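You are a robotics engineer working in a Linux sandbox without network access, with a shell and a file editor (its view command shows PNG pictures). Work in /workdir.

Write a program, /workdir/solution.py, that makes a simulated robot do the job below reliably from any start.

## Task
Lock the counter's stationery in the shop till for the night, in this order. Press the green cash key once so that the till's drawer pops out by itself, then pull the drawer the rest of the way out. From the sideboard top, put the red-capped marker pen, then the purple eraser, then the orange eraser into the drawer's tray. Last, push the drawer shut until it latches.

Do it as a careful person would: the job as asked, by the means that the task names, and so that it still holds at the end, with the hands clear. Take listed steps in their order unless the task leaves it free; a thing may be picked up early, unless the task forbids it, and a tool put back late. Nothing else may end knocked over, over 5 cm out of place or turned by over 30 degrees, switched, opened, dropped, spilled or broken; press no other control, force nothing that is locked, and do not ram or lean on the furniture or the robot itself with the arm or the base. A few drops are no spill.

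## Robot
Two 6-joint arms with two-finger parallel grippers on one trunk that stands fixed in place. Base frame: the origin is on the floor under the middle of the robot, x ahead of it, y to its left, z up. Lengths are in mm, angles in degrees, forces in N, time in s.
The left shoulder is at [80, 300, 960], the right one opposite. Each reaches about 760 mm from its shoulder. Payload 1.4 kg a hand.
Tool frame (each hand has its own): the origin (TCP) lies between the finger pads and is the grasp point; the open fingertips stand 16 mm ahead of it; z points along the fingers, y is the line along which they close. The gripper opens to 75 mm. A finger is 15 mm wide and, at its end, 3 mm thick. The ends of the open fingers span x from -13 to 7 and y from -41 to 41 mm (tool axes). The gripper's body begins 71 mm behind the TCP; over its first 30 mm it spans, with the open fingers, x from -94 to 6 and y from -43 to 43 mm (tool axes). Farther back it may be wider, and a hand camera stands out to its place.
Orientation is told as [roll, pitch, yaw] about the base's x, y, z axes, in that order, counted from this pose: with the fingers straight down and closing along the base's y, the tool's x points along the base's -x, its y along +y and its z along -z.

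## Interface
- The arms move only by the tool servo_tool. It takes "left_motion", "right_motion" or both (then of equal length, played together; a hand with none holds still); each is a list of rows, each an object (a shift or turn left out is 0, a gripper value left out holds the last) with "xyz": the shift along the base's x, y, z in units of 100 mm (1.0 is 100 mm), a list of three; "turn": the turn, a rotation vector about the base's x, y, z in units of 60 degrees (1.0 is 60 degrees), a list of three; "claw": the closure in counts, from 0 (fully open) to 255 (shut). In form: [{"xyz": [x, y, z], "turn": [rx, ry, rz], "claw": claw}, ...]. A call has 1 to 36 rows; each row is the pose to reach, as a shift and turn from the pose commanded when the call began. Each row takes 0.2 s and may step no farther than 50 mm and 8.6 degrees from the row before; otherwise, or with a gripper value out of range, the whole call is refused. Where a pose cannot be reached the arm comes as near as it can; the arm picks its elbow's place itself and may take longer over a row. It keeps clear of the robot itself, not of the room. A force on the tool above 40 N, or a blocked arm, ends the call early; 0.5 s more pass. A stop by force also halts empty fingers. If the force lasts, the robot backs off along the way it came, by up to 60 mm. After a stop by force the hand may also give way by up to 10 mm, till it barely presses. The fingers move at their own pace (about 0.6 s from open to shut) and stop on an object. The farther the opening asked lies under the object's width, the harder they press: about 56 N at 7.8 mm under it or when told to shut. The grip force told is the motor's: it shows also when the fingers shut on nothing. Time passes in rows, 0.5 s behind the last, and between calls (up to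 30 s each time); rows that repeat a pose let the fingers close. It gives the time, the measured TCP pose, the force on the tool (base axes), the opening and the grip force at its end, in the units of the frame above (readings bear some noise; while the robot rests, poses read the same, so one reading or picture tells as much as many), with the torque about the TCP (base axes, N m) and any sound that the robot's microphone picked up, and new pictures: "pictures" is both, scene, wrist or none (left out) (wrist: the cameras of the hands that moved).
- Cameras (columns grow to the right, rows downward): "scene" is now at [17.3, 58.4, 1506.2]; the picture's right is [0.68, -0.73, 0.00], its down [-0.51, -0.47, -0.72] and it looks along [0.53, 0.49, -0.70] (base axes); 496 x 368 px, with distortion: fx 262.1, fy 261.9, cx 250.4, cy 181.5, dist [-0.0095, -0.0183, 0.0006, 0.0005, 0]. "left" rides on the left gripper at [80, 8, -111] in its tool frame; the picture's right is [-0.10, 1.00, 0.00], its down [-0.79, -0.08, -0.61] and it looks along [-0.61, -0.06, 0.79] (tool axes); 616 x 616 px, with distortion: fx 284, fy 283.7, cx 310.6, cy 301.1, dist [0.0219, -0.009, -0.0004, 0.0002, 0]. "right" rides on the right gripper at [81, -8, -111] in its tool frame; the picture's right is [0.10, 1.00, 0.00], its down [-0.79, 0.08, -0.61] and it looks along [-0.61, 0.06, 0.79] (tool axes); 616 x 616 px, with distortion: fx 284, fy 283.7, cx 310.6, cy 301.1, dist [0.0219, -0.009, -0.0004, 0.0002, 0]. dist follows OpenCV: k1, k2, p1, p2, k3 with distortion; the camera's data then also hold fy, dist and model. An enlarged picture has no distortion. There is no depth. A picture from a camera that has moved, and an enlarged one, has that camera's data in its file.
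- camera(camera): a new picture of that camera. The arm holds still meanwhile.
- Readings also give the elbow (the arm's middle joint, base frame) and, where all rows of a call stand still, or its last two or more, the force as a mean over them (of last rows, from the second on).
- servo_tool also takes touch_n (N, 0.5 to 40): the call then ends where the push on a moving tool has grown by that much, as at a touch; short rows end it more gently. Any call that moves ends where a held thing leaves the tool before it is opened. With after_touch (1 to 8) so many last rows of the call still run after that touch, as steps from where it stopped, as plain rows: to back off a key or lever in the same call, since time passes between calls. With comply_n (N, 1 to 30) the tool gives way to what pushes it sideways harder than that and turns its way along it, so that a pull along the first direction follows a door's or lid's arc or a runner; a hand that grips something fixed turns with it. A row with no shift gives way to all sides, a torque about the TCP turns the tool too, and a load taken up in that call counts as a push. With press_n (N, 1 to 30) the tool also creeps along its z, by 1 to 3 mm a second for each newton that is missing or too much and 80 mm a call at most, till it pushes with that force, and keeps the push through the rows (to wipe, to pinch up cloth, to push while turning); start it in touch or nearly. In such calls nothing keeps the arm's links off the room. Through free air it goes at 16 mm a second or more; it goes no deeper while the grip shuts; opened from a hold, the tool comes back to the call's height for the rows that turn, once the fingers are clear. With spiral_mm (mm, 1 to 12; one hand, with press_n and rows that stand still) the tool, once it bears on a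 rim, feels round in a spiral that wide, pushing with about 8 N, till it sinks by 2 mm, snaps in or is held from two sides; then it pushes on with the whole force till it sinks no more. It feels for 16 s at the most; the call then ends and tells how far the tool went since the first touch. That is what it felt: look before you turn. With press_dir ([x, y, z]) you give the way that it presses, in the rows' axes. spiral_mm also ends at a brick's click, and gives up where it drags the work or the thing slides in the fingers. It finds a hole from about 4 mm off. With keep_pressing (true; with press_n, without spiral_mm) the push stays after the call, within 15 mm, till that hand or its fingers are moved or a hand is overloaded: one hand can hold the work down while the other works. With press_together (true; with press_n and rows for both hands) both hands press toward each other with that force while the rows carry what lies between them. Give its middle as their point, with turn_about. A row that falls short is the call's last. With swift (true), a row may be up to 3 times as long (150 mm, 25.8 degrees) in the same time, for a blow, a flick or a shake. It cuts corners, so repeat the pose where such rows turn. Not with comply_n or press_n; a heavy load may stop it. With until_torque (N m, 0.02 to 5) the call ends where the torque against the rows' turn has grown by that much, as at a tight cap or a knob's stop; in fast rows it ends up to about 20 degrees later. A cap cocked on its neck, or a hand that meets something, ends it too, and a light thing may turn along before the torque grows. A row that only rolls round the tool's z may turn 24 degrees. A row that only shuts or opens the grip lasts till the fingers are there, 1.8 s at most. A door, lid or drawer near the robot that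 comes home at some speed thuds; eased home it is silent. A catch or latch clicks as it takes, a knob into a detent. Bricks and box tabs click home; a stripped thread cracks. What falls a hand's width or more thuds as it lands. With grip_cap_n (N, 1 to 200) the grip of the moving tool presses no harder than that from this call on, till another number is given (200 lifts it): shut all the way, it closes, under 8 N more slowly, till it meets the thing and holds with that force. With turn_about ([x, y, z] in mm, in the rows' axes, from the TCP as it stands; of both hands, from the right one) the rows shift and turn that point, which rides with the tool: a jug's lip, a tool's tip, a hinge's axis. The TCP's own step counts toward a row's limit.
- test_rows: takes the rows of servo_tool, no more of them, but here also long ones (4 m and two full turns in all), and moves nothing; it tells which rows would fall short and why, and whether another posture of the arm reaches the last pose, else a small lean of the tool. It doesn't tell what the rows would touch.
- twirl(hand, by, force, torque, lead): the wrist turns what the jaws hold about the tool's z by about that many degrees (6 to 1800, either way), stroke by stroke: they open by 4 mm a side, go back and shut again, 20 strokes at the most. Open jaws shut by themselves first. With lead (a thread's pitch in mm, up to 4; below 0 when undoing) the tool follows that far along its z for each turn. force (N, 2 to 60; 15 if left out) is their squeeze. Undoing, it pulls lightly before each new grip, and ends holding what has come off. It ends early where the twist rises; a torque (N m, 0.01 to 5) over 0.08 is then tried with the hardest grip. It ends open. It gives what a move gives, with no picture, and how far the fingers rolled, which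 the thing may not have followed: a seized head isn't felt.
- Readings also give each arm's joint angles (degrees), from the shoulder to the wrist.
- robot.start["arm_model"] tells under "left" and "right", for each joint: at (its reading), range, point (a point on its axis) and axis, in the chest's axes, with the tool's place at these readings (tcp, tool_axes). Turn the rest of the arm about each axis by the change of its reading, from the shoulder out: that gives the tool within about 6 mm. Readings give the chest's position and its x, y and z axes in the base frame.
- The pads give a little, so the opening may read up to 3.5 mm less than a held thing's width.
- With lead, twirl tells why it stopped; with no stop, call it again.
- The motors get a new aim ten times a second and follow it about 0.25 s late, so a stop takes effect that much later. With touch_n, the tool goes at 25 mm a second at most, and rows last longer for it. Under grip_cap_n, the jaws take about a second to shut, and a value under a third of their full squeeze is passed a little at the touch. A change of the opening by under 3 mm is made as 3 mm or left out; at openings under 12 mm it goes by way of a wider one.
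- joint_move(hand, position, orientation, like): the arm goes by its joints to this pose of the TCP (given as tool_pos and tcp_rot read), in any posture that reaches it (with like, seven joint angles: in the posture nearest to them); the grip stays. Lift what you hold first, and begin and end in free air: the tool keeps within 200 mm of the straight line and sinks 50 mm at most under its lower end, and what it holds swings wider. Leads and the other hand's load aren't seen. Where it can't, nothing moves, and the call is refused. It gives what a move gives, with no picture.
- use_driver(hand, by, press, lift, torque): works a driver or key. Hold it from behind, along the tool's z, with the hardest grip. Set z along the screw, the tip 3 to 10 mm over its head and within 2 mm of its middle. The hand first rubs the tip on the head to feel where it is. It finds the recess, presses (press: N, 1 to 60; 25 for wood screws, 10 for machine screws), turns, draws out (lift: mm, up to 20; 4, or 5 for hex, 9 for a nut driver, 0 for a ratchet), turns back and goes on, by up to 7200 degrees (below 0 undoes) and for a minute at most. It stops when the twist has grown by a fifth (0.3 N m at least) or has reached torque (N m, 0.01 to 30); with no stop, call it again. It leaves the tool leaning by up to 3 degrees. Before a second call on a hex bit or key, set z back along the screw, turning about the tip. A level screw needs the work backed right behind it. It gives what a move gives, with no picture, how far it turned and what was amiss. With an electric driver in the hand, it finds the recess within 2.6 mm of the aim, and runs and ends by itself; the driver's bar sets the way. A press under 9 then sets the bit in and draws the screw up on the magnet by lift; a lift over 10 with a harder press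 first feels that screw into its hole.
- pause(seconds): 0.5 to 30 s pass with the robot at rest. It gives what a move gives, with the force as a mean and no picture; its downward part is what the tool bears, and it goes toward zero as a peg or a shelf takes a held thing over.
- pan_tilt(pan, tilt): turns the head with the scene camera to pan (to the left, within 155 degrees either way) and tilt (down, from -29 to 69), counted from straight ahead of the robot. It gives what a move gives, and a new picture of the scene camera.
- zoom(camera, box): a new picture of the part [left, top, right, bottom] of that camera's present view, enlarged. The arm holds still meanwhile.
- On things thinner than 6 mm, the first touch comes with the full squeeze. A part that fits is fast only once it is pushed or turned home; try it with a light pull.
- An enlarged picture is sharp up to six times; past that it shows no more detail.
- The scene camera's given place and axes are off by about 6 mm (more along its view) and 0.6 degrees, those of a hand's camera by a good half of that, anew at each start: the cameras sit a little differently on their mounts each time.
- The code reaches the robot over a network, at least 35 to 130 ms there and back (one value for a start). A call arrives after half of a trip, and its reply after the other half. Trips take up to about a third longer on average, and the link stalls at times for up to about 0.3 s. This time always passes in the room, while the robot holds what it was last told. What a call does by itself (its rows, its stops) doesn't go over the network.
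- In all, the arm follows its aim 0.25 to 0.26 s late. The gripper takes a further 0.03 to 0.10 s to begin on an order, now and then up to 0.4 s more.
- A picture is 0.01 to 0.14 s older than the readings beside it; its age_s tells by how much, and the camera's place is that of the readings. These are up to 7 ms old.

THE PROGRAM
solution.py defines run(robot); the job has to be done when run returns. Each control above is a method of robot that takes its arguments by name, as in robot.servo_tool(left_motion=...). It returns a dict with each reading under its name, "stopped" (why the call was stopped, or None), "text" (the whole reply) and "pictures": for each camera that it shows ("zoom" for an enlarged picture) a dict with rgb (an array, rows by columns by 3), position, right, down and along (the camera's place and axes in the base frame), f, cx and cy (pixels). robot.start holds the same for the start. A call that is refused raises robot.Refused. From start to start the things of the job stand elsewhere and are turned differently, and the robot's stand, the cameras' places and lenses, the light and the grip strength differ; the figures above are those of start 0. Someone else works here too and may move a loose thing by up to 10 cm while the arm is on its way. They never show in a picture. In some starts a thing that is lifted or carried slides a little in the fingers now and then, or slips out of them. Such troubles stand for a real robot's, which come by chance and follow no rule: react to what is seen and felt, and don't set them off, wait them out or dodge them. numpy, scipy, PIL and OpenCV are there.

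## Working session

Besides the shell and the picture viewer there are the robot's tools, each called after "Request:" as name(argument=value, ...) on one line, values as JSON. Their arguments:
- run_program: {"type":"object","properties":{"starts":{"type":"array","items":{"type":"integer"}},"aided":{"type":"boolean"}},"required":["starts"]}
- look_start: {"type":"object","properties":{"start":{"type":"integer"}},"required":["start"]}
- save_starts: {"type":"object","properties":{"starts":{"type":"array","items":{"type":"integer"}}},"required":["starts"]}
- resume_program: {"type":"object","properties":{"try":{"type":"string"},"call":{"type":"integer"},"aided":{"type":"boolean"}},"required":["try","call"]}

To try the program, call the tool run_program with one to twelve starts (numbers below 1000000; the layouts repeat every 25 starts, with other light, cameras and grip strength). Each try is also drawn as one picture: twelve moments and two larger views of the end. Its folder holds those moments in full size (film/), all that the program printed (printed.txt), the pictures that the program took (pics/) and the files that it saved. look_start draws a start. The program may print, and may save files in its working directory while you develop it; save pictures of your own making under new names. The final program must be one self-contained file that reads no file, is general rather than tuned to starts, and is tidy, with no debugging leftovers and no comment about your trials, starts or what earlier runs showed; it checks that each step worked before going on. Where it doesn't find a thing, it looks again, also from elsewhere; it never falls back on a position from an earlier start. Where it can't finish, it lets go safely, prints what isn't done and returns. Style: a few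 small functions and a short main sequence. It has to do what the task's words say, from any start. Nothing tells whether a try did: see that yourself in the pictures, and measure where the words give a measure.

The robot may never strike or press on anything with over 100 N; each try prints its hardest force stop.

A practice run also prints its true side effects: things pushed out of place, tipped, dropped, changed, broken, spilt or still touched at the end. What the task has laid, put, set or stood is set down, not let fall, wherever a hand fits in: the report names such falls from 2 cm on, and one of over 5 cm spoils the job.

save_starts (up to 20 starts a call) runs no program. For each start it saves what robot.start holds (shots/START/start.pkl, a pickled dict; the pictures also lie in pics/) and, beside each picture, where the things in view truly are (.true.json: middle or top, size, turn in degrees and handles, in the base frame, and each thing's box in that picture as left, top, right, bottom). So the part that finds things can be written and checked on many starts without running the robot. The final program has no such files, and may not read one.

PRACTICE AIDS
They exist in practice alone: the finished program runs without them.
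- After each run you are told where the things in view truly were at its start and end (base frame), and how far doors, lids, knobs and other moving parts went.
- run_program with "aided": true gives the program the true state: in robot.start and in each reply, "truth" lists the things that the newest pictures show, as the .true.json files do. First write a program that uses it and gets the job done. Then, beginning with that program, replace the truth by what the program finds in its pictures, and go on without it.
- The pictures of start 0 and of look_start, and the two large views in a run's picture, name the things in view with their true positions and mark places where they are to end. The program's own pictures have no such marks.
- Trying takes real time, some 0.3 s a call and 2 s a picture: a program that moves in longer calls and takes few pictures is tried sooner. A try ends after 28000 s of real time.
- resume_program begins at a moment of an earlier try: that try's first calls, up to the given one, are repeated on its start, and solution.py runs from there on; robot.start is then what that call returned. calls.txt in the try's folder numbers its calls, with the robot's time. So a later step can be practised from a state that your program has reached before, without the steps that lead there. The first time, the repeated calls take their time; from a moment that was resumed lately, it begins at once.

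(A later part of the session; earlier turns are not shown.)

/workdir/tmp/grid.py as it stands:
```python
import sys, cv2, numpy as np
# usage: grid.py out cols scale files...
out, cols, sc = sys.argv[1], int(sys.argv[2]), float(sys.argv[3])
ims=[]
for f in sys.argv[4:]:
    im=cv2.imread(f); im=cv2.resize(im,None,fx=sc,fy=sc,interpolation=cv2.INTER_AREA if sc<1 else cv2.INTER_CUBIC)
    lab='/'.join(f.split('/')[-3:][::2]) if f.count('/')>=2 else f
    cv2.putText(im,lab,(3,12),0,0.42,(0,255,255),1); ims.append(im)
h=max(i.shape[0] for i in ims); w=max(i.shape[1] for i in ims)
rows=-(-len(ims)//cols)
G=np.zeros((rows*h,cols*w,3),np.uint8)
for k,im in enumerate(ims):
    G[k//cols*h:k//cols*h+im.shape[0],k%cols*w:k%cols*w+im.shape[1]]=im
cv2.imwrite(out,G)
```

```bash
cd /workdir; cat src/d_vision.py src/e_arm.py
```

```text
# ---------------------------------------------------------------- seeing

def ramp(values, start, end):
    return np.clip((values - start) / (end - start), 0, 1)


class View:
    """A picture without distortion, its camera, and how much each pixel looks like each colour."""

    def __init__(self, picture, shift=0):
        self.origin = np.array(picture['position'], float) + shift
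        self.axes = np.array([picture[name] for name in ('right', 'down', 'along')], float)
        self.lens = np.array([[picture['f'], 0, picture['cx']], [0, picture.get('fy', picture['f']), picture['cy']], [0, 0, 1]])
        rgb = cv2.undistort(picture['rgb'], self.lens, np.array(picture.get('dist', np.zeros(5)), float))
        rgb = cv2.GaussianBlur(rgb.astype(np.float32) / 255, (0, 0), 0.7)
        hue, saturation, value = cv2.split(cv2.cvtColor(rgb, cv2.COLOR_RGB2HSV))
        self.brightness, self.redness = value, np.log((rgb[..., 0] + 0.02) / (rgb[..., 1] + 0.02))
        self.colours = {}
        for name, (middle, spread, least) in HUES.items():
            likeness = (ramp(abs(wrap(hue - middle)), spread + 3, spread - 3) * ramp(value, 0.06, 0.14)
                        * ramp(saturation, least - 0.07, least + 0.07))
            self.colours[name] = cv2.morphologyEx(likeness, cv2.MORPH_CLOSE, np.ones((5, 5)))
        around = cv2.medianBlur(np.uint8(255 * rgb[..., 2]), 151) / 255
        self.colours['white'] = ramp(saturation, 0.42, 0.3) * ramp((rgb[..., 2] + 0.03) / (around + 0.03), 1.15, 1.65)

    def pixels(self, points):
        seen = (points - self.origin) @ self.axes.T @ self.lens.T
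        return seen[..., :2] / np.maximum(seen[..., 2:], 20)

    def sample(self, image, grid):
        """The image's values where it shows this grid of points."""
        return cv2.remap(image.astype(np.float32), self.pixels(grid).astype(np.float32), None, cv2.INTER_LINEAR)

    def paint(self, solids):
        """A picture that holds at each pixel the number, from 1 on, of the convex solid seen there."""
        canvas = np.zeros(self.redness.shape, np.uint8)
        for index in np.argsort([-np.linalg.norm(points.mean(0) - self.origin) for points in solids]):
            cv2.fillConvexPoly(canvas, cv2.convexHull(np.int32(16 * self.pixels(solids[index]))), int(index) + 1, shift=4)
        return canvas

    def agreement(self, model, place, yaw):
        """For each part of the model, how many pixels it covers there and how many of them have its colour."""
        axes = turn('Z', yaw)
        canvas = self.paint([carried(place, axes, points) for _, points in model])
        left, top, width, height = cv2.boundingRect(canvas)
        window = np.s_[top:top + height, left:left + width]
        masks = [(canvas[window] == index + 1, self.colours[colour][window]) for index, (colour, _) in enumerate(model)]
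        return np.array([(mask.sum(), likeness[mask].sum()) for mask, likeness in masks]).T

    def rays_to(self, colour):
        """The directions from the camera to the largest patches of that colour."""
        _, _, stats, middles = cv2.connectedComponentsWithStats(np.uint8(self.colours[colour] > 0.5))
        areas = stats[:, cv2.CC_STAT_AREA]
        rays = [np.linalg.solve(self.lens, [*middles[label], 1]) @ self.axes
                for label in np.argsort(-areas)[:20] if label and areas[label] > 15]
        return [ray / np.linalg.norm(ray) for ray in rays]


def fit(view, model, start, expected, doubt):
    """Move the model's x, y, z and yaw until its colours lie on the picture's, but not far beyond their doubt."""
    weights = np.array([0.5 if colour == 'white' else 1 for colour, _ in model])
    scale = view.agreement(model, start[:3], start[3])[0] @ weights + 1

    def misfit(values):
        covered, agreeing = view.agreement(model, values[:3], values[3])
        return (covered / 2 - agreeing) @ weights / scale + 0.015 * np.sum(((values - expected) / doubt) ** 2)

    for reach in (6, 2):
        simplex = np.vstack([start, start + np.diag(np.minimum(doubt, reach))])
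        start = minimize(misfit, start, method='Nelder-Mead', options={'initial_simplex': simplex, 'xatol': 0.1, 'fatol': 1e-3}).x
    covered, agreeing = view.agreement(model, start[:3], start[3])
    coloured = weights == 1
    return Sighting(start[:3], start[3], min(agreeing[part].sum() / (covered[part].sum() + 10) for part in (coloured, ...)))


def best_of(sightings, least):
    return max((seen for seen in sightings if seen.share > least), key=lambda seen: seen.share, default=None)


def find(view, model, height, allowed, least=0.55, rise=0.1):
    """The model, lying at this height at any allowed patch of its first colour; None if it isn't there."""
    colour, lead = model[0][0], model[0][1].mean(0)

    def share(guess):
        covered, agreeing = view.agreement(model, guess[:3], guess[3])
        return (agreeing / (covered + 10))[:2].mean()

    spots = [view.origin + ray * (height + lead[2] - view.origin[2]) / ray[2] for ray in view.rays_to(colour) if ray[2] < 0]
    guesses = [max((np.r_[spot - turn('Z', yaw) @ lead, yaw] for yaw in range(-180, 180, 15)), key=share)
               for spot in spots if allowed(spot)]
    return best_of((fit(view, model, guess, guess, np.array([50, 50, rise, 50]))
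                    for guess in sorted(guesses, key=share)[-2:]), least)


def find_near(view, model, place, yaw, doubt):
    """The model close to where it is expected, as a hand's camera has it; None if it isn't there."""
    colour, lead = model[0][0], place + turn('Z', yaw) @ model[0][1].mean(0) - view.origin
    shifts = [ray * np.linalg.norm(lead) - lead for ray in view.rays_to(colour)]
    return best_of((fit(view, model, np.r_[place + shift, yaw], np.r_[place, yaw], np.array([doubt, doubt, doubt, 4]))
                    for shift in shifts if np.linalg.norm(shift) < 3 * doubt), 0.4)


def edge(view, image, counter, xs, z, blur):
    """Where, along these x of the till, the image rises most across the till's width, and by how much."""
    profile = view.sample(image, counter.at(xs[:, None], np.linspace(-130, 130, 66), z)).mean(1)
    rise = np.convolve(profile, np.r_[np.ones(blur), 0, -np.ones(blur)] / blur, 'valid')
    return xs[blur + rise.argmax()], rise.max()


def till_at(view, key):
    """The till with its cash key as sighted, turned so that the light deck's front edge is sharpest."""
    tries = [Counter(key.place - turn('Z', yaw) @ CASH_KEY, yaw) for yaw in key.yaw + np.arange(-6, 6, 0.1)]
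    xs = DECK_X + np.arange(-20, 20, 0.5)
    return max(tries, key=lambda counter: edge(view, view.brightness, counter, xs, FOOT_TOP, 2)[1])


def drawer_opening(view, counter):
    """How far the drawer is out: below its grey front the picture turns to the brown of wood."""
    x, rise = edge(view, view.redness, counter, FRONT_X - np.arange(-20.0, TRAVEL + 25), FRONT_BOTTOM, 5)
    return FRONT_X - x if rise > 0.07 else None


def clutter(view, counter, known):
    """Boxes round whatever else is not bare wood; it counts as tall where the picture allows that."""
    x, y = np.mgrid[SPACE_X[0]:SPACE_X[1]:2, SPACE_Y[0]:SPACE_Y[1]:2]
    wood = np.median(view.sample(view.redness, counter.at(x, y, 0))[x < 0])
    solids = [carried(box.centre, turn('Z', box.yaw), corners(2 * box.half + 6)) for box in counter.till() + known]
    other = (view.redness < wood - 0.07) & (view.colours['blue'] < 0.1) & (view.paint(solids) == 0)
    boxes = []
    for height, margin, least in ((2, 4, 5), (95, 30, 13)):
        mask = np.all([view.sample(other, counter.at(x, y, z)) > 0.5 for z in (0, 0.85 * height)], axis=0)
        mask = cv2.morphologyEx(np.uint8(mask), cv2.MORPH_CLOSE, np.ones((3, 3)))
        count, labels = cv2.connectedComponents(cv2.morphologyEx(mask, cv2.MORPH_OPEN, np.ones((least, least))))
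        boxes += [counter.box(*([part[labels == label].min(), part[labels == label].max()] for part in (x, y)),
                              (0, height), margin) for label in range(1, count)]
    return boxes


class Head:
    """The head camera. Its given place is a little off; shift makes up for that."""

    def __init__(self, robot):
        self.robot, self.shift, self.picture = robot, np.zeros(3), robot.start['pictures']['scene']

    def turn(self, pan, tilt):
        self.picture = self.robot.pan_tilt(pan=float(pan), tilt=float(tilt))['pictures']['scene']
        return View(self.picture, self.shift)

    def face(self, point):
        x, y, z = point - self.picture['position']
        self.turn(*np.degrees([np.arctan2(y, x), np.arctan2(-z, np.hypot(x, y))]))

    def zoom(self, point, radius):
        view = View(self.picture, self.shift)
        half = np.array([4 / 3, 1]) * radius * self.picture['f'] / ((point - view.origin) @ view.axes[2])
        box = np.clip([view.pixels(point) - half, view.pixels(point) + half], 0, view.redness.shape[::-1])
        return View(self.robot.zoom(camera='scene', box=box.astype(int).ravel().tolist())['pictures']['zoom'], self.shift)


# ---------------------------------------------------------------- moving an arm

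def turn_between(axes, target):
    return Rotation.from_matrix(target @ axes.T).as_rotvec(degrees=True)


def turned(axes, vector):
    return Rotation.from_rotvec(vector, degrees=True).as_matrix() @ axes


def between(pose, target, step=30):
    """Poses on the straight way to the target, a row's length apart."""
    shift, twist = target[0] - pose[0], turn_between(pose[1], target[1])
    count = int(max(np.linalg.norm(shift) / step, np.linalg.norm(twist) / 7)) + 1
    return [(pose[0] + share * shift, turned(pose[1], share * twist)) for share in np.arange(1, count + 1) / count]


def joint_path(hand, stops):
    """Poses on the way through these joint angles, a row's length apart."""
    poses = []
    for start, end in itertools.pairwise(stops):
        place, axes = forward(hand, np.linspace(start, end, 21))
        rows = max(np.linalg.norm(np.diff(place, axis=0), axis=1).max() / 45,
                   max(np.linalg.norm(turn_between(a, b)) for a, b in itertools.pairwise(axes)) / 8) * 20
        poses += zip(*forward(hand, np.linspace(start, end, int(rows) + 2)[1:]))
    return poses


class Arm:
    """One arm. Its joints are soft, so the pose it is aimed at and the pose it reads are kept apart."""

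    def __init__(self, robot, hand):
        self.robot, self.hand, self.reply = robot, hand, robot.start
        self.aim = self.pose

    @property
    def pose(self):
        axes = Rotation.from_euler('xyz', self.reply[f'{self.hand}_tcp_rot'], degrees=True).as_matrix() @ DOWN
        return np.array(self.reply[f'{self.hand}_tool_pos']), axes

    @property
    def opening(self):
        return self.reply[f'{self.hand}_gripper_width']

    @property
    def holding(self):
        return self.opening > 5 and self.reply[f'{self.hand}_grasp_force'] > 10

    @property
    def clicked(self):
        return 'click' in str(self.reply.get('heard'))

    def play(self, poses, opening=None):
        """Go through the poses; False if the robot ended the move early."""
        for first in range(0, len(poses), 20):
            part = poses[first:first + 20]
            rows = [{'xyz': ((place - self.aim[0]) / 100).tolist(), 'turn': (turn_between(self.aim[1], axes) / 60).tolist()}
                    for place, axes in part]
            if opening is not None:
                rows[0]['claw'] = int(255 * (1 - min(opening / FULL_OPENING, 1)))
            self.reply = self.robot.servo_tool(**{f'{self.hand}_motion': rows})
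            self.aim = self.pose if self.reply['stopped'] else part[-1]
            log(self)  #DEV
            if self.reply['stopped']:
                return False
        return True

    def grip(self, opening):
        self.play([self.aim], opening)

    def line(self, pose, step=30):
        return self.play(between(self.aim, pose, step))

    def shift(self, vector, step=30):
        return self.line((self.aim[0] + vector, self.aim[1]), step)

    def feel(self, through, way, lag, beyond):
        """Creep along the line through that point, and at most so far beyond it, until something clicks or holds
        the tool back by lag more than the joints' friction does. Tells how far short of the point it ended."""
        friction = abs(way[2]) * np.linalg.norm((through - shoulder(self.hand))[:2]) / 45
        while (short := (through - self.pose[0]) @ way) > -beyond:
            if (self.aim[0] - self.pose[0]) @ way > friction + lag + np.clip(short - 3, 0, 8):
                break
            aside = np.clip(0.6 * (through - self.pose[0] - short * way), -2.5, 2.5)
            if not self.play([(self.aim[0] + 4 * way + aside, self.aim[1])]) or self.clicked:
                break
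        return (through - self.pose[0]) @ way

    def lower(self, pose, lag, beyond):
        """Come down to the pose, the last stretch by feel."""
        self.line((pose[0] + 12 * UP, pose[1]), 15)
        return self.feel(pose[0], -UP, lag, beyond)

    def travel(self, pose, boxes, opening=None, load=np.empty((0, 3))):
        """Swing to the pose by the joints, leaning back from the shoulder as far as it takes to pass over the boxes."""
        start, end = (inverse(self.hand, *p)[0] for p in (self.aim, pose))
        width = self.opening if opening is None else max(opening, self.opening)
        boxes = boxes + [Box(np.array([0, 0, TOP_Z - 500]), np.array([2000, 2000, 500]), 0, 20)]

        def stops(first, second):
            back = np.array([0, -1, 0, 0, 0, 0])
            return [start] + [q + lift * back for q, lift in ((start, first), (end, second)) if lift] + [end]

        def cost(lifts):
            joints = np.vstack([np.linspace(a, b, 30) for a, b in itertools.pairwise(stops(*lifts))])
            place, axes = forward(self.hand, joints)
            centres, radii = hand_balls(self.hand, place, axes, width)
            share = gaps(np.concatenate([centres, carried(place, axes, load)], 1), np.r_[radii, np.zeros(len(load))], boxes)
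            wanted = np.minimum(np.minimum(share[0], share[-1]), 1.5)
            return np.maximum(wanted - share.min(0), 0).sum() + sum(lifts) / 150

        lifts = min(itertools.product((0, 4, 8, 14, 22, 32), repeat=2), key=cost)
        print('   travel', lifts, round(cost(lifts) - sum(lifts) / 150, 2))  #DEV
        return self.play(joint_path(self.hand, stops(*lifts)), opening)

    def park(self, boxes):
        """Out to the side and clear of the head camera's view."""
        pose = forward(self.hand, PARKED * [SIDE[self.hand], 1, 1, 1, 1, 1])
        if np.linalg.norm(self.pose[0] - pose[0]) > 50:
            self.line(backed_off(self.aim, 40))
            self.travel(pose, boxes)
            if np.linalg.norm(self.pose[0] - self.aim[0]) > 10:
                self.aim = self.pose

    def view(self):
        return View(self.robot.camera(camera=self.hand)['pictures'][self.hand])
```

```bash
cd /workdir; cat src/f_job.py src/z_dev.py build.sh
```

```text
# ---------------------------------------------------------------- the job

class Job:
    """The robot's arms and head, and what they have found out about the counter."""

    def __init__(self, robot):
        self.robot, self.head, self.counter = robot, Head(robot), None
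        self.arms = {hand: Arm(robot, hand) for hand in SIDE}

    def park(self, but=None):
        for hand, arm in self.arms.items():
            if hand != but:
                arm.park(self.counter.everything() if self.counter else [])

    def bring(self, hand, pose, opening):
        """That arm at the pose, with the other one out of its way."""
        self.park(but=hand)
        self.arms[hand].travel(pose, self.counter.everything(), opening)
        return self.arms[hand]

    def spot(self, name, view, in_drawer, rise=0.1):
        """Note where the thing lies if the view shows it, in the drawer or else on the sideboard."""
        def allowed(point):
            x, y, _ = self.counter.local(point)
            if in_drawer:
                return FRONT_X - 15 < x + self.counter.drawer < FRONT_X + self.counter.drawer + 15 and abs(y) < TRAY_Y + 30
            return x > SPACE_X[0] - 30 and y > SPACE_Y[0]

        size, model = THINGS[name]
        seen = find(view, model, TOP_Z + TRAY_FLOOR * in_drawer + size[2] / 2, allowed, 0.5, rise)
        if seen:
            self.counter.things[name] = Box(seen.place, np.array(size) / 2, seen.yaw, 10)
            print('   seen', name, self.counter.local(seen.place), round(seen.yaw), round(seen.share, 2), 'base', seen.place)  #DEV
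        return seen is not None

    def survey(self):
        """With both arms out of the way, see how far the drawer is out and where the things lie."""
        counter = self.counter
        self.park()
        for radius in (180, 260):
            drawer = self.head.zoom(counter.at(-240, 0, 50), radius)
            if (out := drawer_opening(drawer, counter)) is not None:
                break
        else:
            raise Failed('the drawer cannot be made out')
        counter.drawer = float(np.clip(out, 0, TRAVEL))
        print('SURVEY drawer', out)  #DEV
        top = self.head.zoom(counter.at(-50, 340, 0), 200)
        counter.things = {name: box for name, box in counter.things.items() if counter.in_tray(box)}
        for name in THINGS:
            self.spot(name, top, False) or self.spot(name, drawer, True)
        counter.clutter = clutter(top, counter, list(counter.things.values()))

    def locate(self, name):
        """The thing's box; where the head camera missed it, a hand's camera looks from above."""
        counter = self.counter
        for point, in_drawer in ((counter.tray().centre, True), (counter.at(-100, 300, 0), False),
                                 (counter.at(-100, 520, 0), False), (counter.at(40, 230, 0), False)):
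            if name not in counter.things:
                plan, pose = plan_look(counter, point)
                print('LOOK', name, plan)  #DEV
                self.spot(name, self.bring(plan.hand, pose, FULL_OPENING).view(), in_drawer, 8)
        if name not in counter.things:
            raise Failed(f'the {name} is nowhere to be seen')
        return counter.things[name]


def close_in(arm, pose, model, place, yaw, doubt):
    """Near the pose in two looks of the hand's camera; tells how far from its place the model is, or None."""
    error = np.zeros(3)
    for distance in (HOVER, 40):
        arm.line(backed_off((pose[0] + error, pose[1]), distance))
        seen = find_near(arm.view(), model, place + error, yaw, doubt)
        print('   close_in', distance, seen and (seen.place - place, round(wrap(seen.yaw - yaw), 1), round(seen.share, 2)))  #DEV
        if seen is None:
            return None
        error, doubt = seen.place - place, 6
    return error


def find_till(job):
    """Find the till by its green and amber keys."""
    for arm in job.arms.values():
        arm.shift(60 * UP)
    job.park()
    for pan, tilt in (job.robot.start['head pan, tilt'], (0, 40), (45, 40), (-45, 40), (90, 40), (-90, 40)):
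        key = find(job.head.turn(pan, tilt), KEYS, TOP_Z + KEY_TOP, lambda spot: np.hypot(*spot[:2]) < 1100, 0.35)
        if key:
            rough = Counter(key.place - turn('Z', key.yaw) @ CASH_KEY, key.yaw)
            job.head.face(rough.at(-130, 130, 0))
            view = job.head.zoom(rough.at(-90, 0, 125), 145)
            if key := find(view, KEYS, TOP_Z + KEY_TOP, lambda spot: True, 0.7):
                job.counter = till_at(view, key)
                print('TILL', job.counter.origin, job.counter.yaw)  #DEV
                return job.survey()
    raise Failed('no till in sight')


def press_key(job):
    """Press the cash key until it clicks. The hand's view of the key also tells how far off the head camera is."""
    counter = job.counter
    for _ in range(5):
        plan, pose = plan_press(counter)
        print('PRESS', plan)  #DEV
        arm = job.bring(plan.hand, backed_off(pose, HOVER), 0)
        error = close_in(arm, pose, KEYS, counter.at(*CASH_KEY), counter.yaw, 15)
        if error is None:
            find_till(job)
            counter = job.counter
            continue
        counter.origin[:2] += error[:2]
        job.head.shift[:2] += error[:2]
        if np.hypot(*error[:2]) > 10:
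            continue
        short = arm.lower((pose[0] + error, pose[1]), 28, 30)
        print('   pressed', short, arm.clicked)  #DEV
        clicked, counter.drawer = arm.clicked, TRAVEL
        arm.line(backed_off(pose, 30))
        job.survey()
        if counter.drawer > 25:
            return
        if clicked:
            break
    raise Failed('the drawer did not pop out')


def pull_drawer(job):
    """Take the drawer by the top edge of its front and pull it to its stop."""
    counter = job.counter
    for _ in range(4):
        plan, pose = plan_pull(counter, 60)
        print('PULL', plan)  #DEV
        arm, way = job.bring(plan.hand, backed_off(pose, HOVER), 60), -counter.axes[:, 0]
        if arm.lower(pose, 2, 0) < 10:
            arm.grip(0)
        print('   gripped', arm.opening, arm.pose[0] - pose[0])  #DEV
        if arm.holding:
            end = arm.pose[0] + (TRAVEL - counter.drawer) * way
            arm.shift(max(TRAVEL - counter.drawer - 10, 0) * way, 12)
            short = arm.feel(end, way, 14, 30)
            print('   pulled', short)  #DEV
            counter.drawer = TRAVEL
            arm.line(arm.pose)
        arm.grip(40)
        arm.shift(30 * UP)
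        job.survey()
        if counter.drawer > TRAVEL - 10:
            return
    raise Failed('the drawer does not come fully out')


def set_down(job, arm, name, grasp, pose, highest):
    """Carry the thing to the pose and let go once it rests there, unless it is held up higher than that."""
    above = (pose[0] + 100 * UP, pose[1])
    arm.travel(above, job.counter.everything(but=name), load=grasp.load)
    if arm.holding:
        short = arm.lower((pose[0] + 8 * UP, pose[1]), 0, 30) + 8
        print('   laid', short, arm.pose[0] - pose[0])  #DEV
        if short < highest:
            arm.grip(arm.opening + 14)
        arm.line(above, 20)


def carry(job, name, plan, site, unseen_too):
    """Pick the thing up and lay it at the site; whatever cannot be laid there goes back where it was."""
    lying = job.counter.things[name]
    grasp = grasp_on(lying, *plan.values[:5])
    arm = job.bring(plan.hand, backed_off(grasp.pose, HOVER), grasp.opening)
    error = close_in(arm, grasp.pose, THINGS[name].model, lying.centre, lying.yaw, 9)
    if error is None and not unseen_too:
        return
    error = np.zeros(3) if error is None else error
    taken = (grasp.pose[0] + error, grasp.pose[1])
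    short = arm.lower(taken, 3, 20)
    arm.grip(0)
    print('   touched', short, arm.pose[0] - taken[0], 'width', arm.opening)  #DEV
    if not grasp.width - 12 < arm.opening < grasp.width + 4:
        arm.grip(grasp.opening)
    arm.line(backed_off(taken), 15)
    try:
        if arm.holding:
            place, axes = laid_at(job.counter, grasp, site[0], *plan.values[5:])
            set_down(job, arm, name, grasp, (place + error, axes), 30)
    finally:
        if arm.holding:
            set_down(job, arm, name, grasp, taken, np.inf)


def fill_tray(job):
    """Put the things in the tray in their order; one that lies awkwardly is first moved to a handier place."""
    counter, tried, moved = job.counter, [], set()
    for _ in range(15):
        name = next((name for name in THINGS if not counter.in_tray(job.locate(name))), None)
        if name is None:
            return
        if counter.drawer < TRAVEL - 20:
            pull_drawer(job)
            continue
        site = tray_site(counter)
        plan = plan_carry(counter, name, site)
        print('CARRY', name, plan)  #DEV
        if plan.cost > 4 and name not in moved:
            detour = plan_carry(counter, name, handy_site(counter))
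            print('  detour', detour)  #DEV
            if detour.cost + 2 < plan.cost:
                plan, site = detour, handy_site(counter)
                moved.add(name)
        centre = counter.things[name].centre
        carry(job, name, plan, site, any(np.linalg.norm(centre - earlier) < 5 for earlier in tried))
        tried.append(centre)
        del counter.things[name]
        job.survey()
    raise Failed(f'the {name} does not end up in the tray')


def shut_drawer(job):
    """Push the drawer's front with shut fingers until the latch clicks and the drawer stays in."""
    counter = job.counter
    for _ in range(3):
        plan, (place, axes) = plan_push(counter)
        print('PUSH', plan)  #DEV
        way = counter.axes[:, 0]
        arm = job.bring(plan.hand, (place - 35 * way + 70 * UP, axes), 0)
        arm.lower((place - 35 * way, axes), 2, 0)
        arm.shift((35 + counter.drawer - 20) * way, 15)
        short = arm.feel(place + counter.drawer * way, way, 45, 30)
        print('   pushed', short, arm.clicked)  #DEV
        arm.shift(-60 * way)
        job.survey()
        if counter.drawer < 8:
            return
    raise Failed('the drawer does not latch')


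def run(robot):
    job = Job(robot)
    steps = [find_till, press_key, pull_drawer, fill_tray, shut_drawer]
    try:
        while steps:
            steps[0](job)
            steps.pop(0)
    except (Failed, robot.Refused) as trouble:
        print(f"Stopped: {trouble}. Not done: {', '.join(step.__name__.replace('_', ' ') for step in steps)}.")
        job.park()
np.set_printoptions(suppress=True, precision=1, linewidth=250)
import builtins
def print(*a):
    if str(a[0]).startswith('Stopped'): builtins.print(*a)
    with open('log.txt', 'a') as f: builtins.print(*a, file=f)
KNOWN = ('t:', 'left_', 'right_', 'chest', 'head pan', 'heard')
def log(a):
    r = a.reply
    extra = [l for l in r['text'].split('\n') if l.strip() and not l.startswith(KNOWN)]
    print(f"      .{r['t']:.0f}s {a.hand[0]} at {a.pose[0]} err {a.pose[0] - a.aim[0]} {np.linalg.norm(turn_between(a.aim[1], a.pose[1])):.1f} F {r[a.hand + '_ft_force']} w {a.opening}", r['stopped'] or '', r.get('heard', ''), *extra)


#!/bin/sh
# dev build: with logging;  ./build.sh final : clean file
cd /workdir/src
if [ "$1" = final ]; then cat a_head.py b_kin.py c_world.py d_vision.py e_arm.py f_job.py | grep -v '#DEV' > ../solution.py
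else cat a_head.py z_dev.py b_kin.py c_world.py d_vision.py e_arm.py f_job.py > ../solution.py; fi
python3 -c "import runpy; runpy.run_path('/workdir/solution.py')"
```

```bash
cd /workdir; ls runs/009_start112 runs/009_start112/pics | head -80; cat runs/009_start112/printed.txt; sed -n '/CARRY marker pen/,/SURVEY/p' runs/009_start112/log.txt | head -70
```

```text
runs/009_start112:
calls.txt
film
film.png
log.txt
pics
printed.txt
solution.py

runs/009_start112/pics:
000_left.json
000_left.png
000_right.json
000_right.png
000_scene.json
000_scene.png
008_scene.json
008_scene.png
009_scene.json
009_scene.png
010_zoom.json
010_zoom.png
011_zoom.json
011_zoom.png
012_zoom.json
012_zoom.png
017_right.json
017_right.png
019_right.json
019_right.png
023_right.json
023_right.png
025_right.json
025_right.png
037_zoom.json
037_zoom.png
038_zoom.json
038_zoom.png
064_zoom.json
064_zoom.png
065_zoom.json
065_zoom.png
070_left.json
070_left.png
072_left.json
072_left.png
111_zoom.json
111_zoom.png
112_zoom.json
112_zoom.png
117_left.json
117_left.png
119_left.json
119_left.png
148_zoom.json
148_zoom.png
149_zoom.json
149_zoom.png
154_left.json
154_left.png
156_left.json
156_left.png
183_zoom.json
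183_zoom.png
184_zoom.json
184_zoom.png
189_left.json
189_left.png
191_left.json
191_left.png
218_zoom.json
218_zoom.png
219_zoom.json
219_zoom.png
242_zoom.json
242_zoom.png
243_zoom.json
243_zoom.png
CARRY marker pen Plan(cost=np.float64(1.0758236165172066), hand='left', values=array([  53.7,   45.6,   -3.5,   -0. ,   35.9, -256.4,   57.2,  -80.9,   46. ,   -0.9]))
   travel (0, 0) 0.0
      .73s l at [597.7 343.7 937.4] err [-0.1  0.2  0.4] 0.6 F [-14.0, 2.3, -3.8] w 57.0   left joints allow a turn about the tool's z of: [180.0, -60.0]
      .74s l at [624.  222.7 902.4] err [-1.2 -0.7  3.3] 0.6 F [-10.4, 4.2, -1.4] w 57.0   left joints allow a turn about the tool's z of: [20.0, -50.0]
      .75s l at [624.  221.3 902.5] err [-1.2 -2.1  3.4] 0.8 F [-6.6, 2.8, -0.7] w 57.0   left joints allow a turn about the tool's z of: [20.0, -50.0]
   close_in 85 (array([ 0.1, 14.2,  1.6]), np.float64(-1.0), np.float64(0.85))
      .76s l at [632.5 243.1 865.7] err [ 0.9 -2.1  8.8] 0.7 F [5.8, -2.8, 2.0] w 57.0   left joints allow a turn about the tool's z of: [50.0, -50.0]
   close_in 40 (array([ 1.5, 19.4,  1.7]), np.float64(-1.2), np.float64(0.87))
      .78s l at [639.8 256.  839.6] err [ 1.2 -1.1  9.7] 0.8 F [-2.5, 0.2, 1.8] w 57.0   left joints allow a turn about the tool's z of: [70.0, -60.0]
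      .78s l at [639.3 256.1 835.2] err [ 1.4 -1.7  9.3] 0.8 F [4.0, -1.2, 2.0] w 57.0   left joints allow a turn about the tool's z of: [180.0, -60.0]
      .79s l at [639.2 257.8 831.6] err [ 1.7 -0.6  9.7] 0.8 F [0.8, -0.3, 1.5] w 57.0   left joints allow a turn about the tool's z of: [180.0, -60.0]
      .80s l at [639.  257.6 828. ] err [ 1.9 -0.4 10.1] 0.8 F [-0.1, -2.1, 1.8] w 57.0   left joints allow a turn about the tool's z of: [180.0, -60.0]
      .81s l at [637.9 257.6 822. ] err [ 1.  -0.1  8.1] 0.5 F [0.0, 0.1, 2.0] w 57.0   left joints allow a turn about the tool's z of: [180.0, -60.0]
      .81s l at [639.2 257.  819.3] err [ 1.9 -0.4  9.4] 0.8 F [2.3, -0.3, 1.8] w 57.0   left joints allow a turn about the tool's z of: [180.0, -60.0]
      .82s l at [638.3 257.8 816.3] err [ 1.4  0.3 10.4] 0.7 F [-3.7, 0.7, 3.8] w 57.0   left joints allow a turn about the tool's z of: [180.0, -60.0]
      .83s l at [638.3 257.2 816.4] err [ 1.2  0.1 14.5] 0.7 F [-0.3, -0.1, 4.1] w 57.0   left joints allow a turn about the tool's z of: [180.0, -60.0]
      .84s l at [638.3 257.2 816. ] err [ 1.   0.1 18.1] 0.7 F [-2.4, 0.4, 4.8] w 57.0   left joints allow a turn about the tool's z of: [180.0, -60.0]
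      .85s l at [632.7 262.  813.8] err [-4.6  4.9 15.9] 2.2 F [-7.1, 1.4, 3.6] w 15.6   left joints allow a turn about the tool's z of: [180.0, -60.0]
   touched -1.8744278354869266 [-5.9  4.9 -4.1] width 15.6
      .86s l at [628.3 253.7 855.4] err [ -3.3   5.  -11.3] 1.8 F [-5.4, 4.1, -3.1] w 15.6   left joints allow a turn about the tool's z of: [50.0, -50.0]
   travel (4, 14) 0.0
      .91s l at [ 519.8  -28.2 1059.1] err [ 3.1  3.  -9.3] 1.4 F [1.5, -0.5, -1.0] w 15.4   left joints allow a turn about the tool's z of: [70.0, -160.0]
      .92s l at [525.6 -34.2 935.7] err [-0.   1.9  1. ] 0.3 F [-8.3, 4.0, -1.8] w 15.4   left joints allow a turn about the tool's z of: [70.0, -160.0]
      .94s l at [540.1 -36.9 884.7] err [14.5 -0.8 30. ] 4.3 F [6.2, -1.7, 7.1] w 15.6   left joints allow a turn about the tool's z of: [70.0, -160.0]
   laid 49.99753806207616 [14.5 -0.8 50. ]
      .96s l at [526.1 -31.9 927.2] err [ 0.5  4.2 -7.5] 0.8 F [-3.5, 1.6, -1.9] w 15.6   left joints allow a turn about the tool's z of: [70.0, -160.0]
   travel (14, 0) 0.0
      .100s l at [631.1 220.1 928.2] err [-0.7 -2.6  2.3] 0.7 F [-15.0, 4.3, -4.5] w 15.6   left joints allow a turn about the tool's z of: [10.0, -70.0]
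      .101s l at [639.  251.6 922.4] err [ 0.4 -5.5  4.5] 0.9 F [8.9, -2.3, 2.5] w 15.6   left joints allow a turn about the tool's z of: [10.0, -60.0]
      .103s l at [636.2 254.6 834.4] err [-2.4 -2.5 -3.5] 0.8 F [4.2, -1.9, -0.4] w 15.6   left joints allow a turn about the tool's z of: [60.0, -60.0]
      .104s l at [638.5 256.4 834.8] err [-1.5 -2.2  0.9] 0.4 F [-0.3, -0.1, -0.1] w 15.6   left joints allow a turn about the tool's z of: [70.0, -60.0]
      .104s l at [639.7 256.  834.5] err [-0.4 -3.1  4.6] 0.4 F [1.3, -0.7, 1.0] w 15.6   left joints allow a turn about the tool's z of: [60.0, -60.0]
      .105s l at [639.  257.9 830.2] err [-0.5 -1.9  4.3] 0.4 F [2.3, -1.0, 1.1] w 15.6   left joints allow a turn about the tool's z of: [180.0, -60.0]
      .106s l at [640.5 257.4 830. ] err [ 1.3 -1.9  8.1] 0.7 F [0.3, -0.5, 0.4] w 15.6   left joints allow a turn about the tool's z of: [180.0, -60.0]
      .107s l at [638.8 257.  824.9] err [ 0.7 -2.1  7. ] 0.5 F [4.4, -1.1, 1.6] w 15.6   left joints allow a turn about the tool's z of: [180.0, -60.0]
      .108s l at [638.8 257.6 821.6] err [ 0.8 -1.6  7.7] 0.6 F [1.0, -1.3, 1.4] w 15.6   left joints allow a turn about the tool's z of: [180.0, -60.0]
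      .108s l at [640.1 257.  819.9] err [ 2.3 -1.9 10. ] 0.8 F [-0.1, -0.4, 2.3] w 15.6   left joints allow a turn about the tool's z of: [180.0, -60.0]
      .109s l at [641.5 257.7 819.1] err [ 4.6 -1.3 13.2] 1.3 F [2.7, -0.7, 2.7] w 15.6   left joints allow a turn about the tool's z of: [180.0, -60.0]
   laid 1.2255721645130961 [2.9 0.6 1.2]
      .110s l at [641.5 257.9 818.8] err [ 4.6 -1.1 12.9] 1.2 F [0.8, 0.2, 2.2] w 29.7   left joints allow a turn about the tool's z of: [180.0, -60.0]
      .112s l at [638.5 258.5 916.4] err [-0.1  1.4 -1.5] 0.1 F [-5.1, 1.2, -0.9] w 29.7   left joints allow a turn about the tool's z of: [10.0, -60.0]
      .113s l at [634.4 255.5 951.1] err [ 1.4  5.1 -5.8] 0.5 F [-4.6, 1.5, 0.4] w 29.7   left hand out of reach, approached as far as the arm can: row 2 (row 2: the arm can't take that pose from this posture; short by 11.0 mm and 0.0 degrees) left joints allow a turn about the tool's z of: [0.0, -60.0]
   travel (0, 0) 0.0
      .117s l at [ 122.7  579.8 1072.9] err [  1.8   6.8 -12.1] 0.5 F [2.3, 4.0, 4.2] w 29.7   left joints allow a turn about the tool's z of: [130.0, -120.0]
      .118s l at [  82.   552.  1068.8] err [  0.6   6.9 -12. ] 0.4 F [2.3, 2.0, 3.3] w 29.7   left joints allow a turn about the tool's z of: [120.0, -120.0]
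SURVEY drawer 136.0
CARRY marker pen Plan(cost=np.float64(1.1947002266114919), hand='left', values=array([  51.3,   45.3,   -1. ,   -0.2,   35.2, -248. ,   54.2,  -85.7,   45.9,    3.4]))
   travel (0, 0) 0.0
      .126s l at [587.7 331.2 940.3] err [-4.8 -6.4  5.6] 0.8 F [-11.2, 1.5, -2.5] w 55.7   left joints allow a turn about the tool's z of: [170.0, -60.0]
      .127s l at [617.6 214.3 906.3] err [-0.1 -3.3  7.6] 0.8 F [-13.8, 5.6, -1.5] w 55.7   left joints allow a turn about the tool's z of: [20.0, -50.0]
      .128s l at [617.9 212.5 906. ] err [ 0.2 -5.1  7.3] 1.0 F [3.1, -1.7, 1.9] w 55.7   left joints allow a turn about the tool's z of: [20.0, -50.0]
   close_in 85 (array([ 2.2, 13.8, -1.5]), np.float64(-1.0), np.float64(0.83))
      .129s l at [627.1 233.  863.5] err [ 1.  -6.  10.2] 1.1 F [-4.7, 0.1, 1.2] w 55.7   left joints allow a turn about the tool's z of: [180.0, -60.0]
   close_in 40 (array([ 4.6, 19.3, -2.7]), np.float64(-1.0), np.float64(0.85))
      .130s l at [634.5 245.5 836.1] err [ 0.4 -5.6 11.1] 1.0 F [-3.0, 1.3, 1.0] w 55.7   left joints allow a turn about the tool's z of: [180.0, -60.0]
      .131s l at [634.1 247.8 830.4] err [ 0.3 -5.8  9.4] 0.8 F [-0.6, 0.3, 1.6] w 55.7   left joints allow a turn about the tool's z of: [180.0, -60.0]
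      .132s l at [634.9 249.5 828.1] err [ 1.1 -6.1 11.1] 1.0 F [0.2, -0.8, 1.9] w 55.7   left joints allow a turn about the tool's z of: [180.0, -60.0]
      .132s l at [634.5 250.1 824.1] err [ 1.2 -6.4 11.1] 1.1 F [6.1, -3.0, 1.6] w 55.7   left joints allow a turn about the tool's z of: [180.0, -60.0]
      .133s l at [634.7 250.2 821. ] err [ 1.6 -6.9 12. ] 1.2 F [0.1, -1.4, 1.8] w 55.7   left joints allow a turn about the tool's z of: [180.0, -60.0]
      .134s l at [634.5 250.9 815.7] err [ 1.8 -6.7 10.7] 1.1 F [5.8, -2.5, 1.3] w 55.7   left joints allow a turn about the tool's z of: [180.0, -60.0]
      .135s l at [634.4 250.9 815.2] err [ 2.  -6.9 14.2] 1.0 F [-0.1, -0.2, 3.4] w 55.7   left joints allow a turn about the tool's z of: [180.0, -60.0]
      .136s l at [634.6 251.  814.9] err [ 2.4 -6.9 17.9] 1.1 F [1.2, -2.0, 5.8] w 55.7   left joints allow a turn about the tool's z of: [180.0, -60.0]
      .136s l at [637.5 250.6 815.4] err [ 5.3 -7.3 18.4] 1.9 F [-3.1, 0.0, 2.5] w 15.4   left joints allow a turn about the tool's z of: [180.0, -60.0]
   touched 1.8891452170138336 [ 3.4 -0.5  2.4] width 15.4
      .138s l at [623.3 240.5 851.8] err [ -3.8  -2.3 -10. ] 1.3 F [2.5, 0.0, -3.0] w 15.4   left joints allow a turn about the tool's z of: [50.0, -60.0]
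   travel (0, 22) 0.0
      .143s l at [ 514.4  -17.8 1132.7] err [ 3.6 -3.5 -7.1] 1.4 F [10.9, -5.8, 6.7] w 15.4   left joints allow a turn about the tool's z of: [60.0, -30.0]
      .144s l at [534.5 -31.3 937.7] err [-2.1 -3.6  7.6] 0.4 F [2.3, -0.6, 3.8] w 15.4   left joints allow a turn about the tool's z of: [70.0, -40.0]
      .146s l at [536.9 -33.4 859. ] err [ 0.3 -5.7  8.9] 0.6 F [0.7, 0.2, 2.0] w 15.4   left joints allow a turn about the tool's z of: [60.0, -170.0]
      .147s l at [536.4 -32.5 854.8] err [-0.1 -7.3  8.7] 0.7 F [0.2, -0.4, 2.0] w 15.4   left joints allow a turn about the tool's z of: [60.0, -170.0]
```

View /workdir/runs/009_start112/film.png

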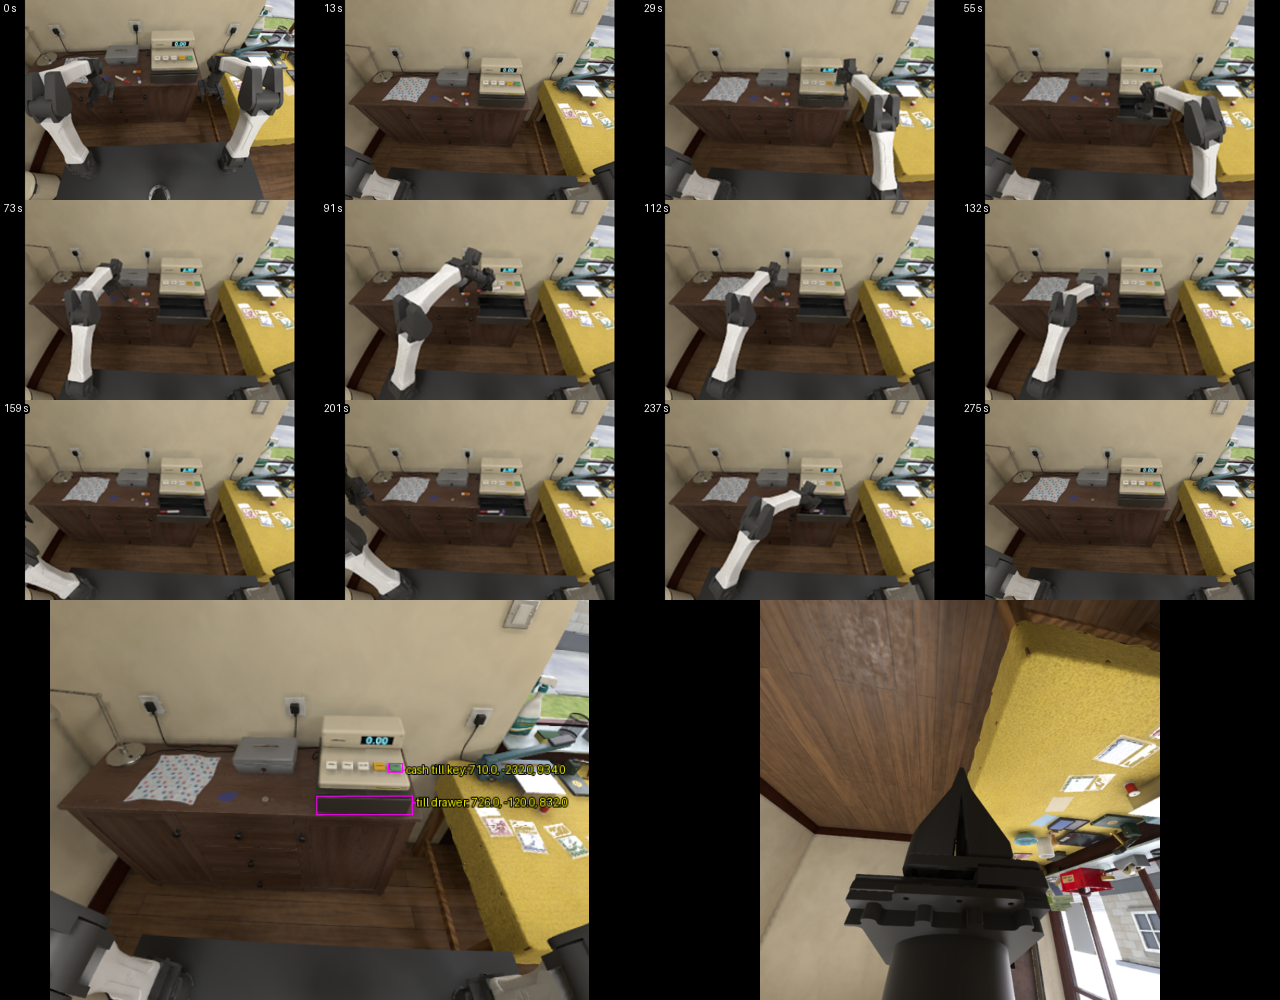

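```bash
cd /workdir; for s in 108 112 122; do ls runs/009_start$s/pics/*zoom.png | tail -4 | head -1; done > tmp/l.txt; python3 tmp/grid.py tmp/g.png 3 1 $(cat tmp/l.txt); cat tmp/l.txt; sed -n '/^PRESS/,/SURVEY/p' runs/009_start122/log.txt | tail -22 | cut -c1-120
```

```text
runs/009_start108/pics/178_zoom.png
runs/009_start112/pics/218_zoom.png
runs/009_start122/pics/184_zoom.png
   travel (0, 0) 0.0
      .26s l at [ 758.1  127.3 1013.4] err [  0.4   1.1 -10.7] 0.9 F [15.6, -4.6, 1.7] w 0.0   left joints allow a turn 
      .26s l at [ 757.9  127.  1012.9] err [  0.2   0.8 -11.2] 0.9 F [6.8, -1.3, 0.1] w 0.0   left joints allow a turn a
   close_in 85 (array([ 0.7,  1.5, -7.4]), np.float64(-2.6), np.float64(0.91))
      .28s l at [771.4 125.8 976.9] err [-1.7 -2.5  2.7] 0.7 F [-13.6, 3.2, -1.0] w 0.0   left joints allow a turn about
   close_in 40 (array([ 2.7,  1.2, -7.4]), np.float64(-2.5), np.float64(0.83))
      .29s l at [787.5 128.1 951.8] err [-0.6 -0.4  3.4] 0.5 F [-5.2, 1.1, 0.6] w 0.0   left joints allow a turn about t
      .30s l at [789.1 128.1 954.5] err [ 0.6 -0.6 10.1] 0.5 F [0.8, -0.3, 0.7] w 0.0   left joints allow a turn about t
      .30s l at [788.  128.3 947.6] err [ 0.1 -0.7  7.2] 0.4 F [-4.4, 1.0, 0.2] w 0.0   left joints allow a turn about t
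      .31s l at [788.  128.1 947.9] err [ 0.1 -1.  11.5] 1.0 F [4.4, -1.7, 1.8] w 0.0   left joints allow a turn about t
      .32s l at [788.3 128.6 942. ] err [ 0.3 -0.7  9.6] 0.6 F [-9.1, 1.2, 1.5] w 0.0   left joints allow a turn about t
      .33s l at [788.2 128.4 940.8] err [ 0.3 -0.9 12.4] 1.0 F [5.9, -2.1, 1.2] w 0.0   left joints allow a turn about t
      .34s l at [788.5 128.5 939.6] err [ 0.7 -0.8 15.2] 1.2 F [-0.9, -0.5, 2.7] w 0.0   left joints allow a turn about 
      .34s l at [789.4 128.1 939.2] err [ 1.8 -1.2 18.8] 1.6 F [-0.3, -1.1, 2.5] w 0.0   left joints allow a turn about 
      .35s l at [789.3 127.8 936.9] err [ 2.5 -1.8 20.5] 2.5 F [2.4, -0.4, 1.8] w 0.0  click left joints allow a turn ab
   pressed 0.5283503418739883 True
      .36s l at [776.5 128.2 961.3] err [  0.9   1.3 -10.8] 0.7 F [11.2, -2.7, -1.6] w 0.0   left joints allow a turn ab
      .37s l at [ 765.9  127.6 1003.9] err [ 3.3  1.2 -6. ] 0.2 F [11.2, -2.5, 1.0] w 0.0   left joints allow a turn abo
   travel (4, 0) 0.0
      .42s l at [ 349.8  641.6 1082.7] err [1.6 2.3 0.1] 0.6 F [1.9, 2.6, 1.9] w 0.0   left joints allow a turn about th
      .44s l at [  80.9  547.1 1079.8] err [-0.5  2.  -1. ] 0.7 F [2.3, 4.3, 4.9] w 0.0   left joints allow a turn about
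SURVEY drawer 97.0
```

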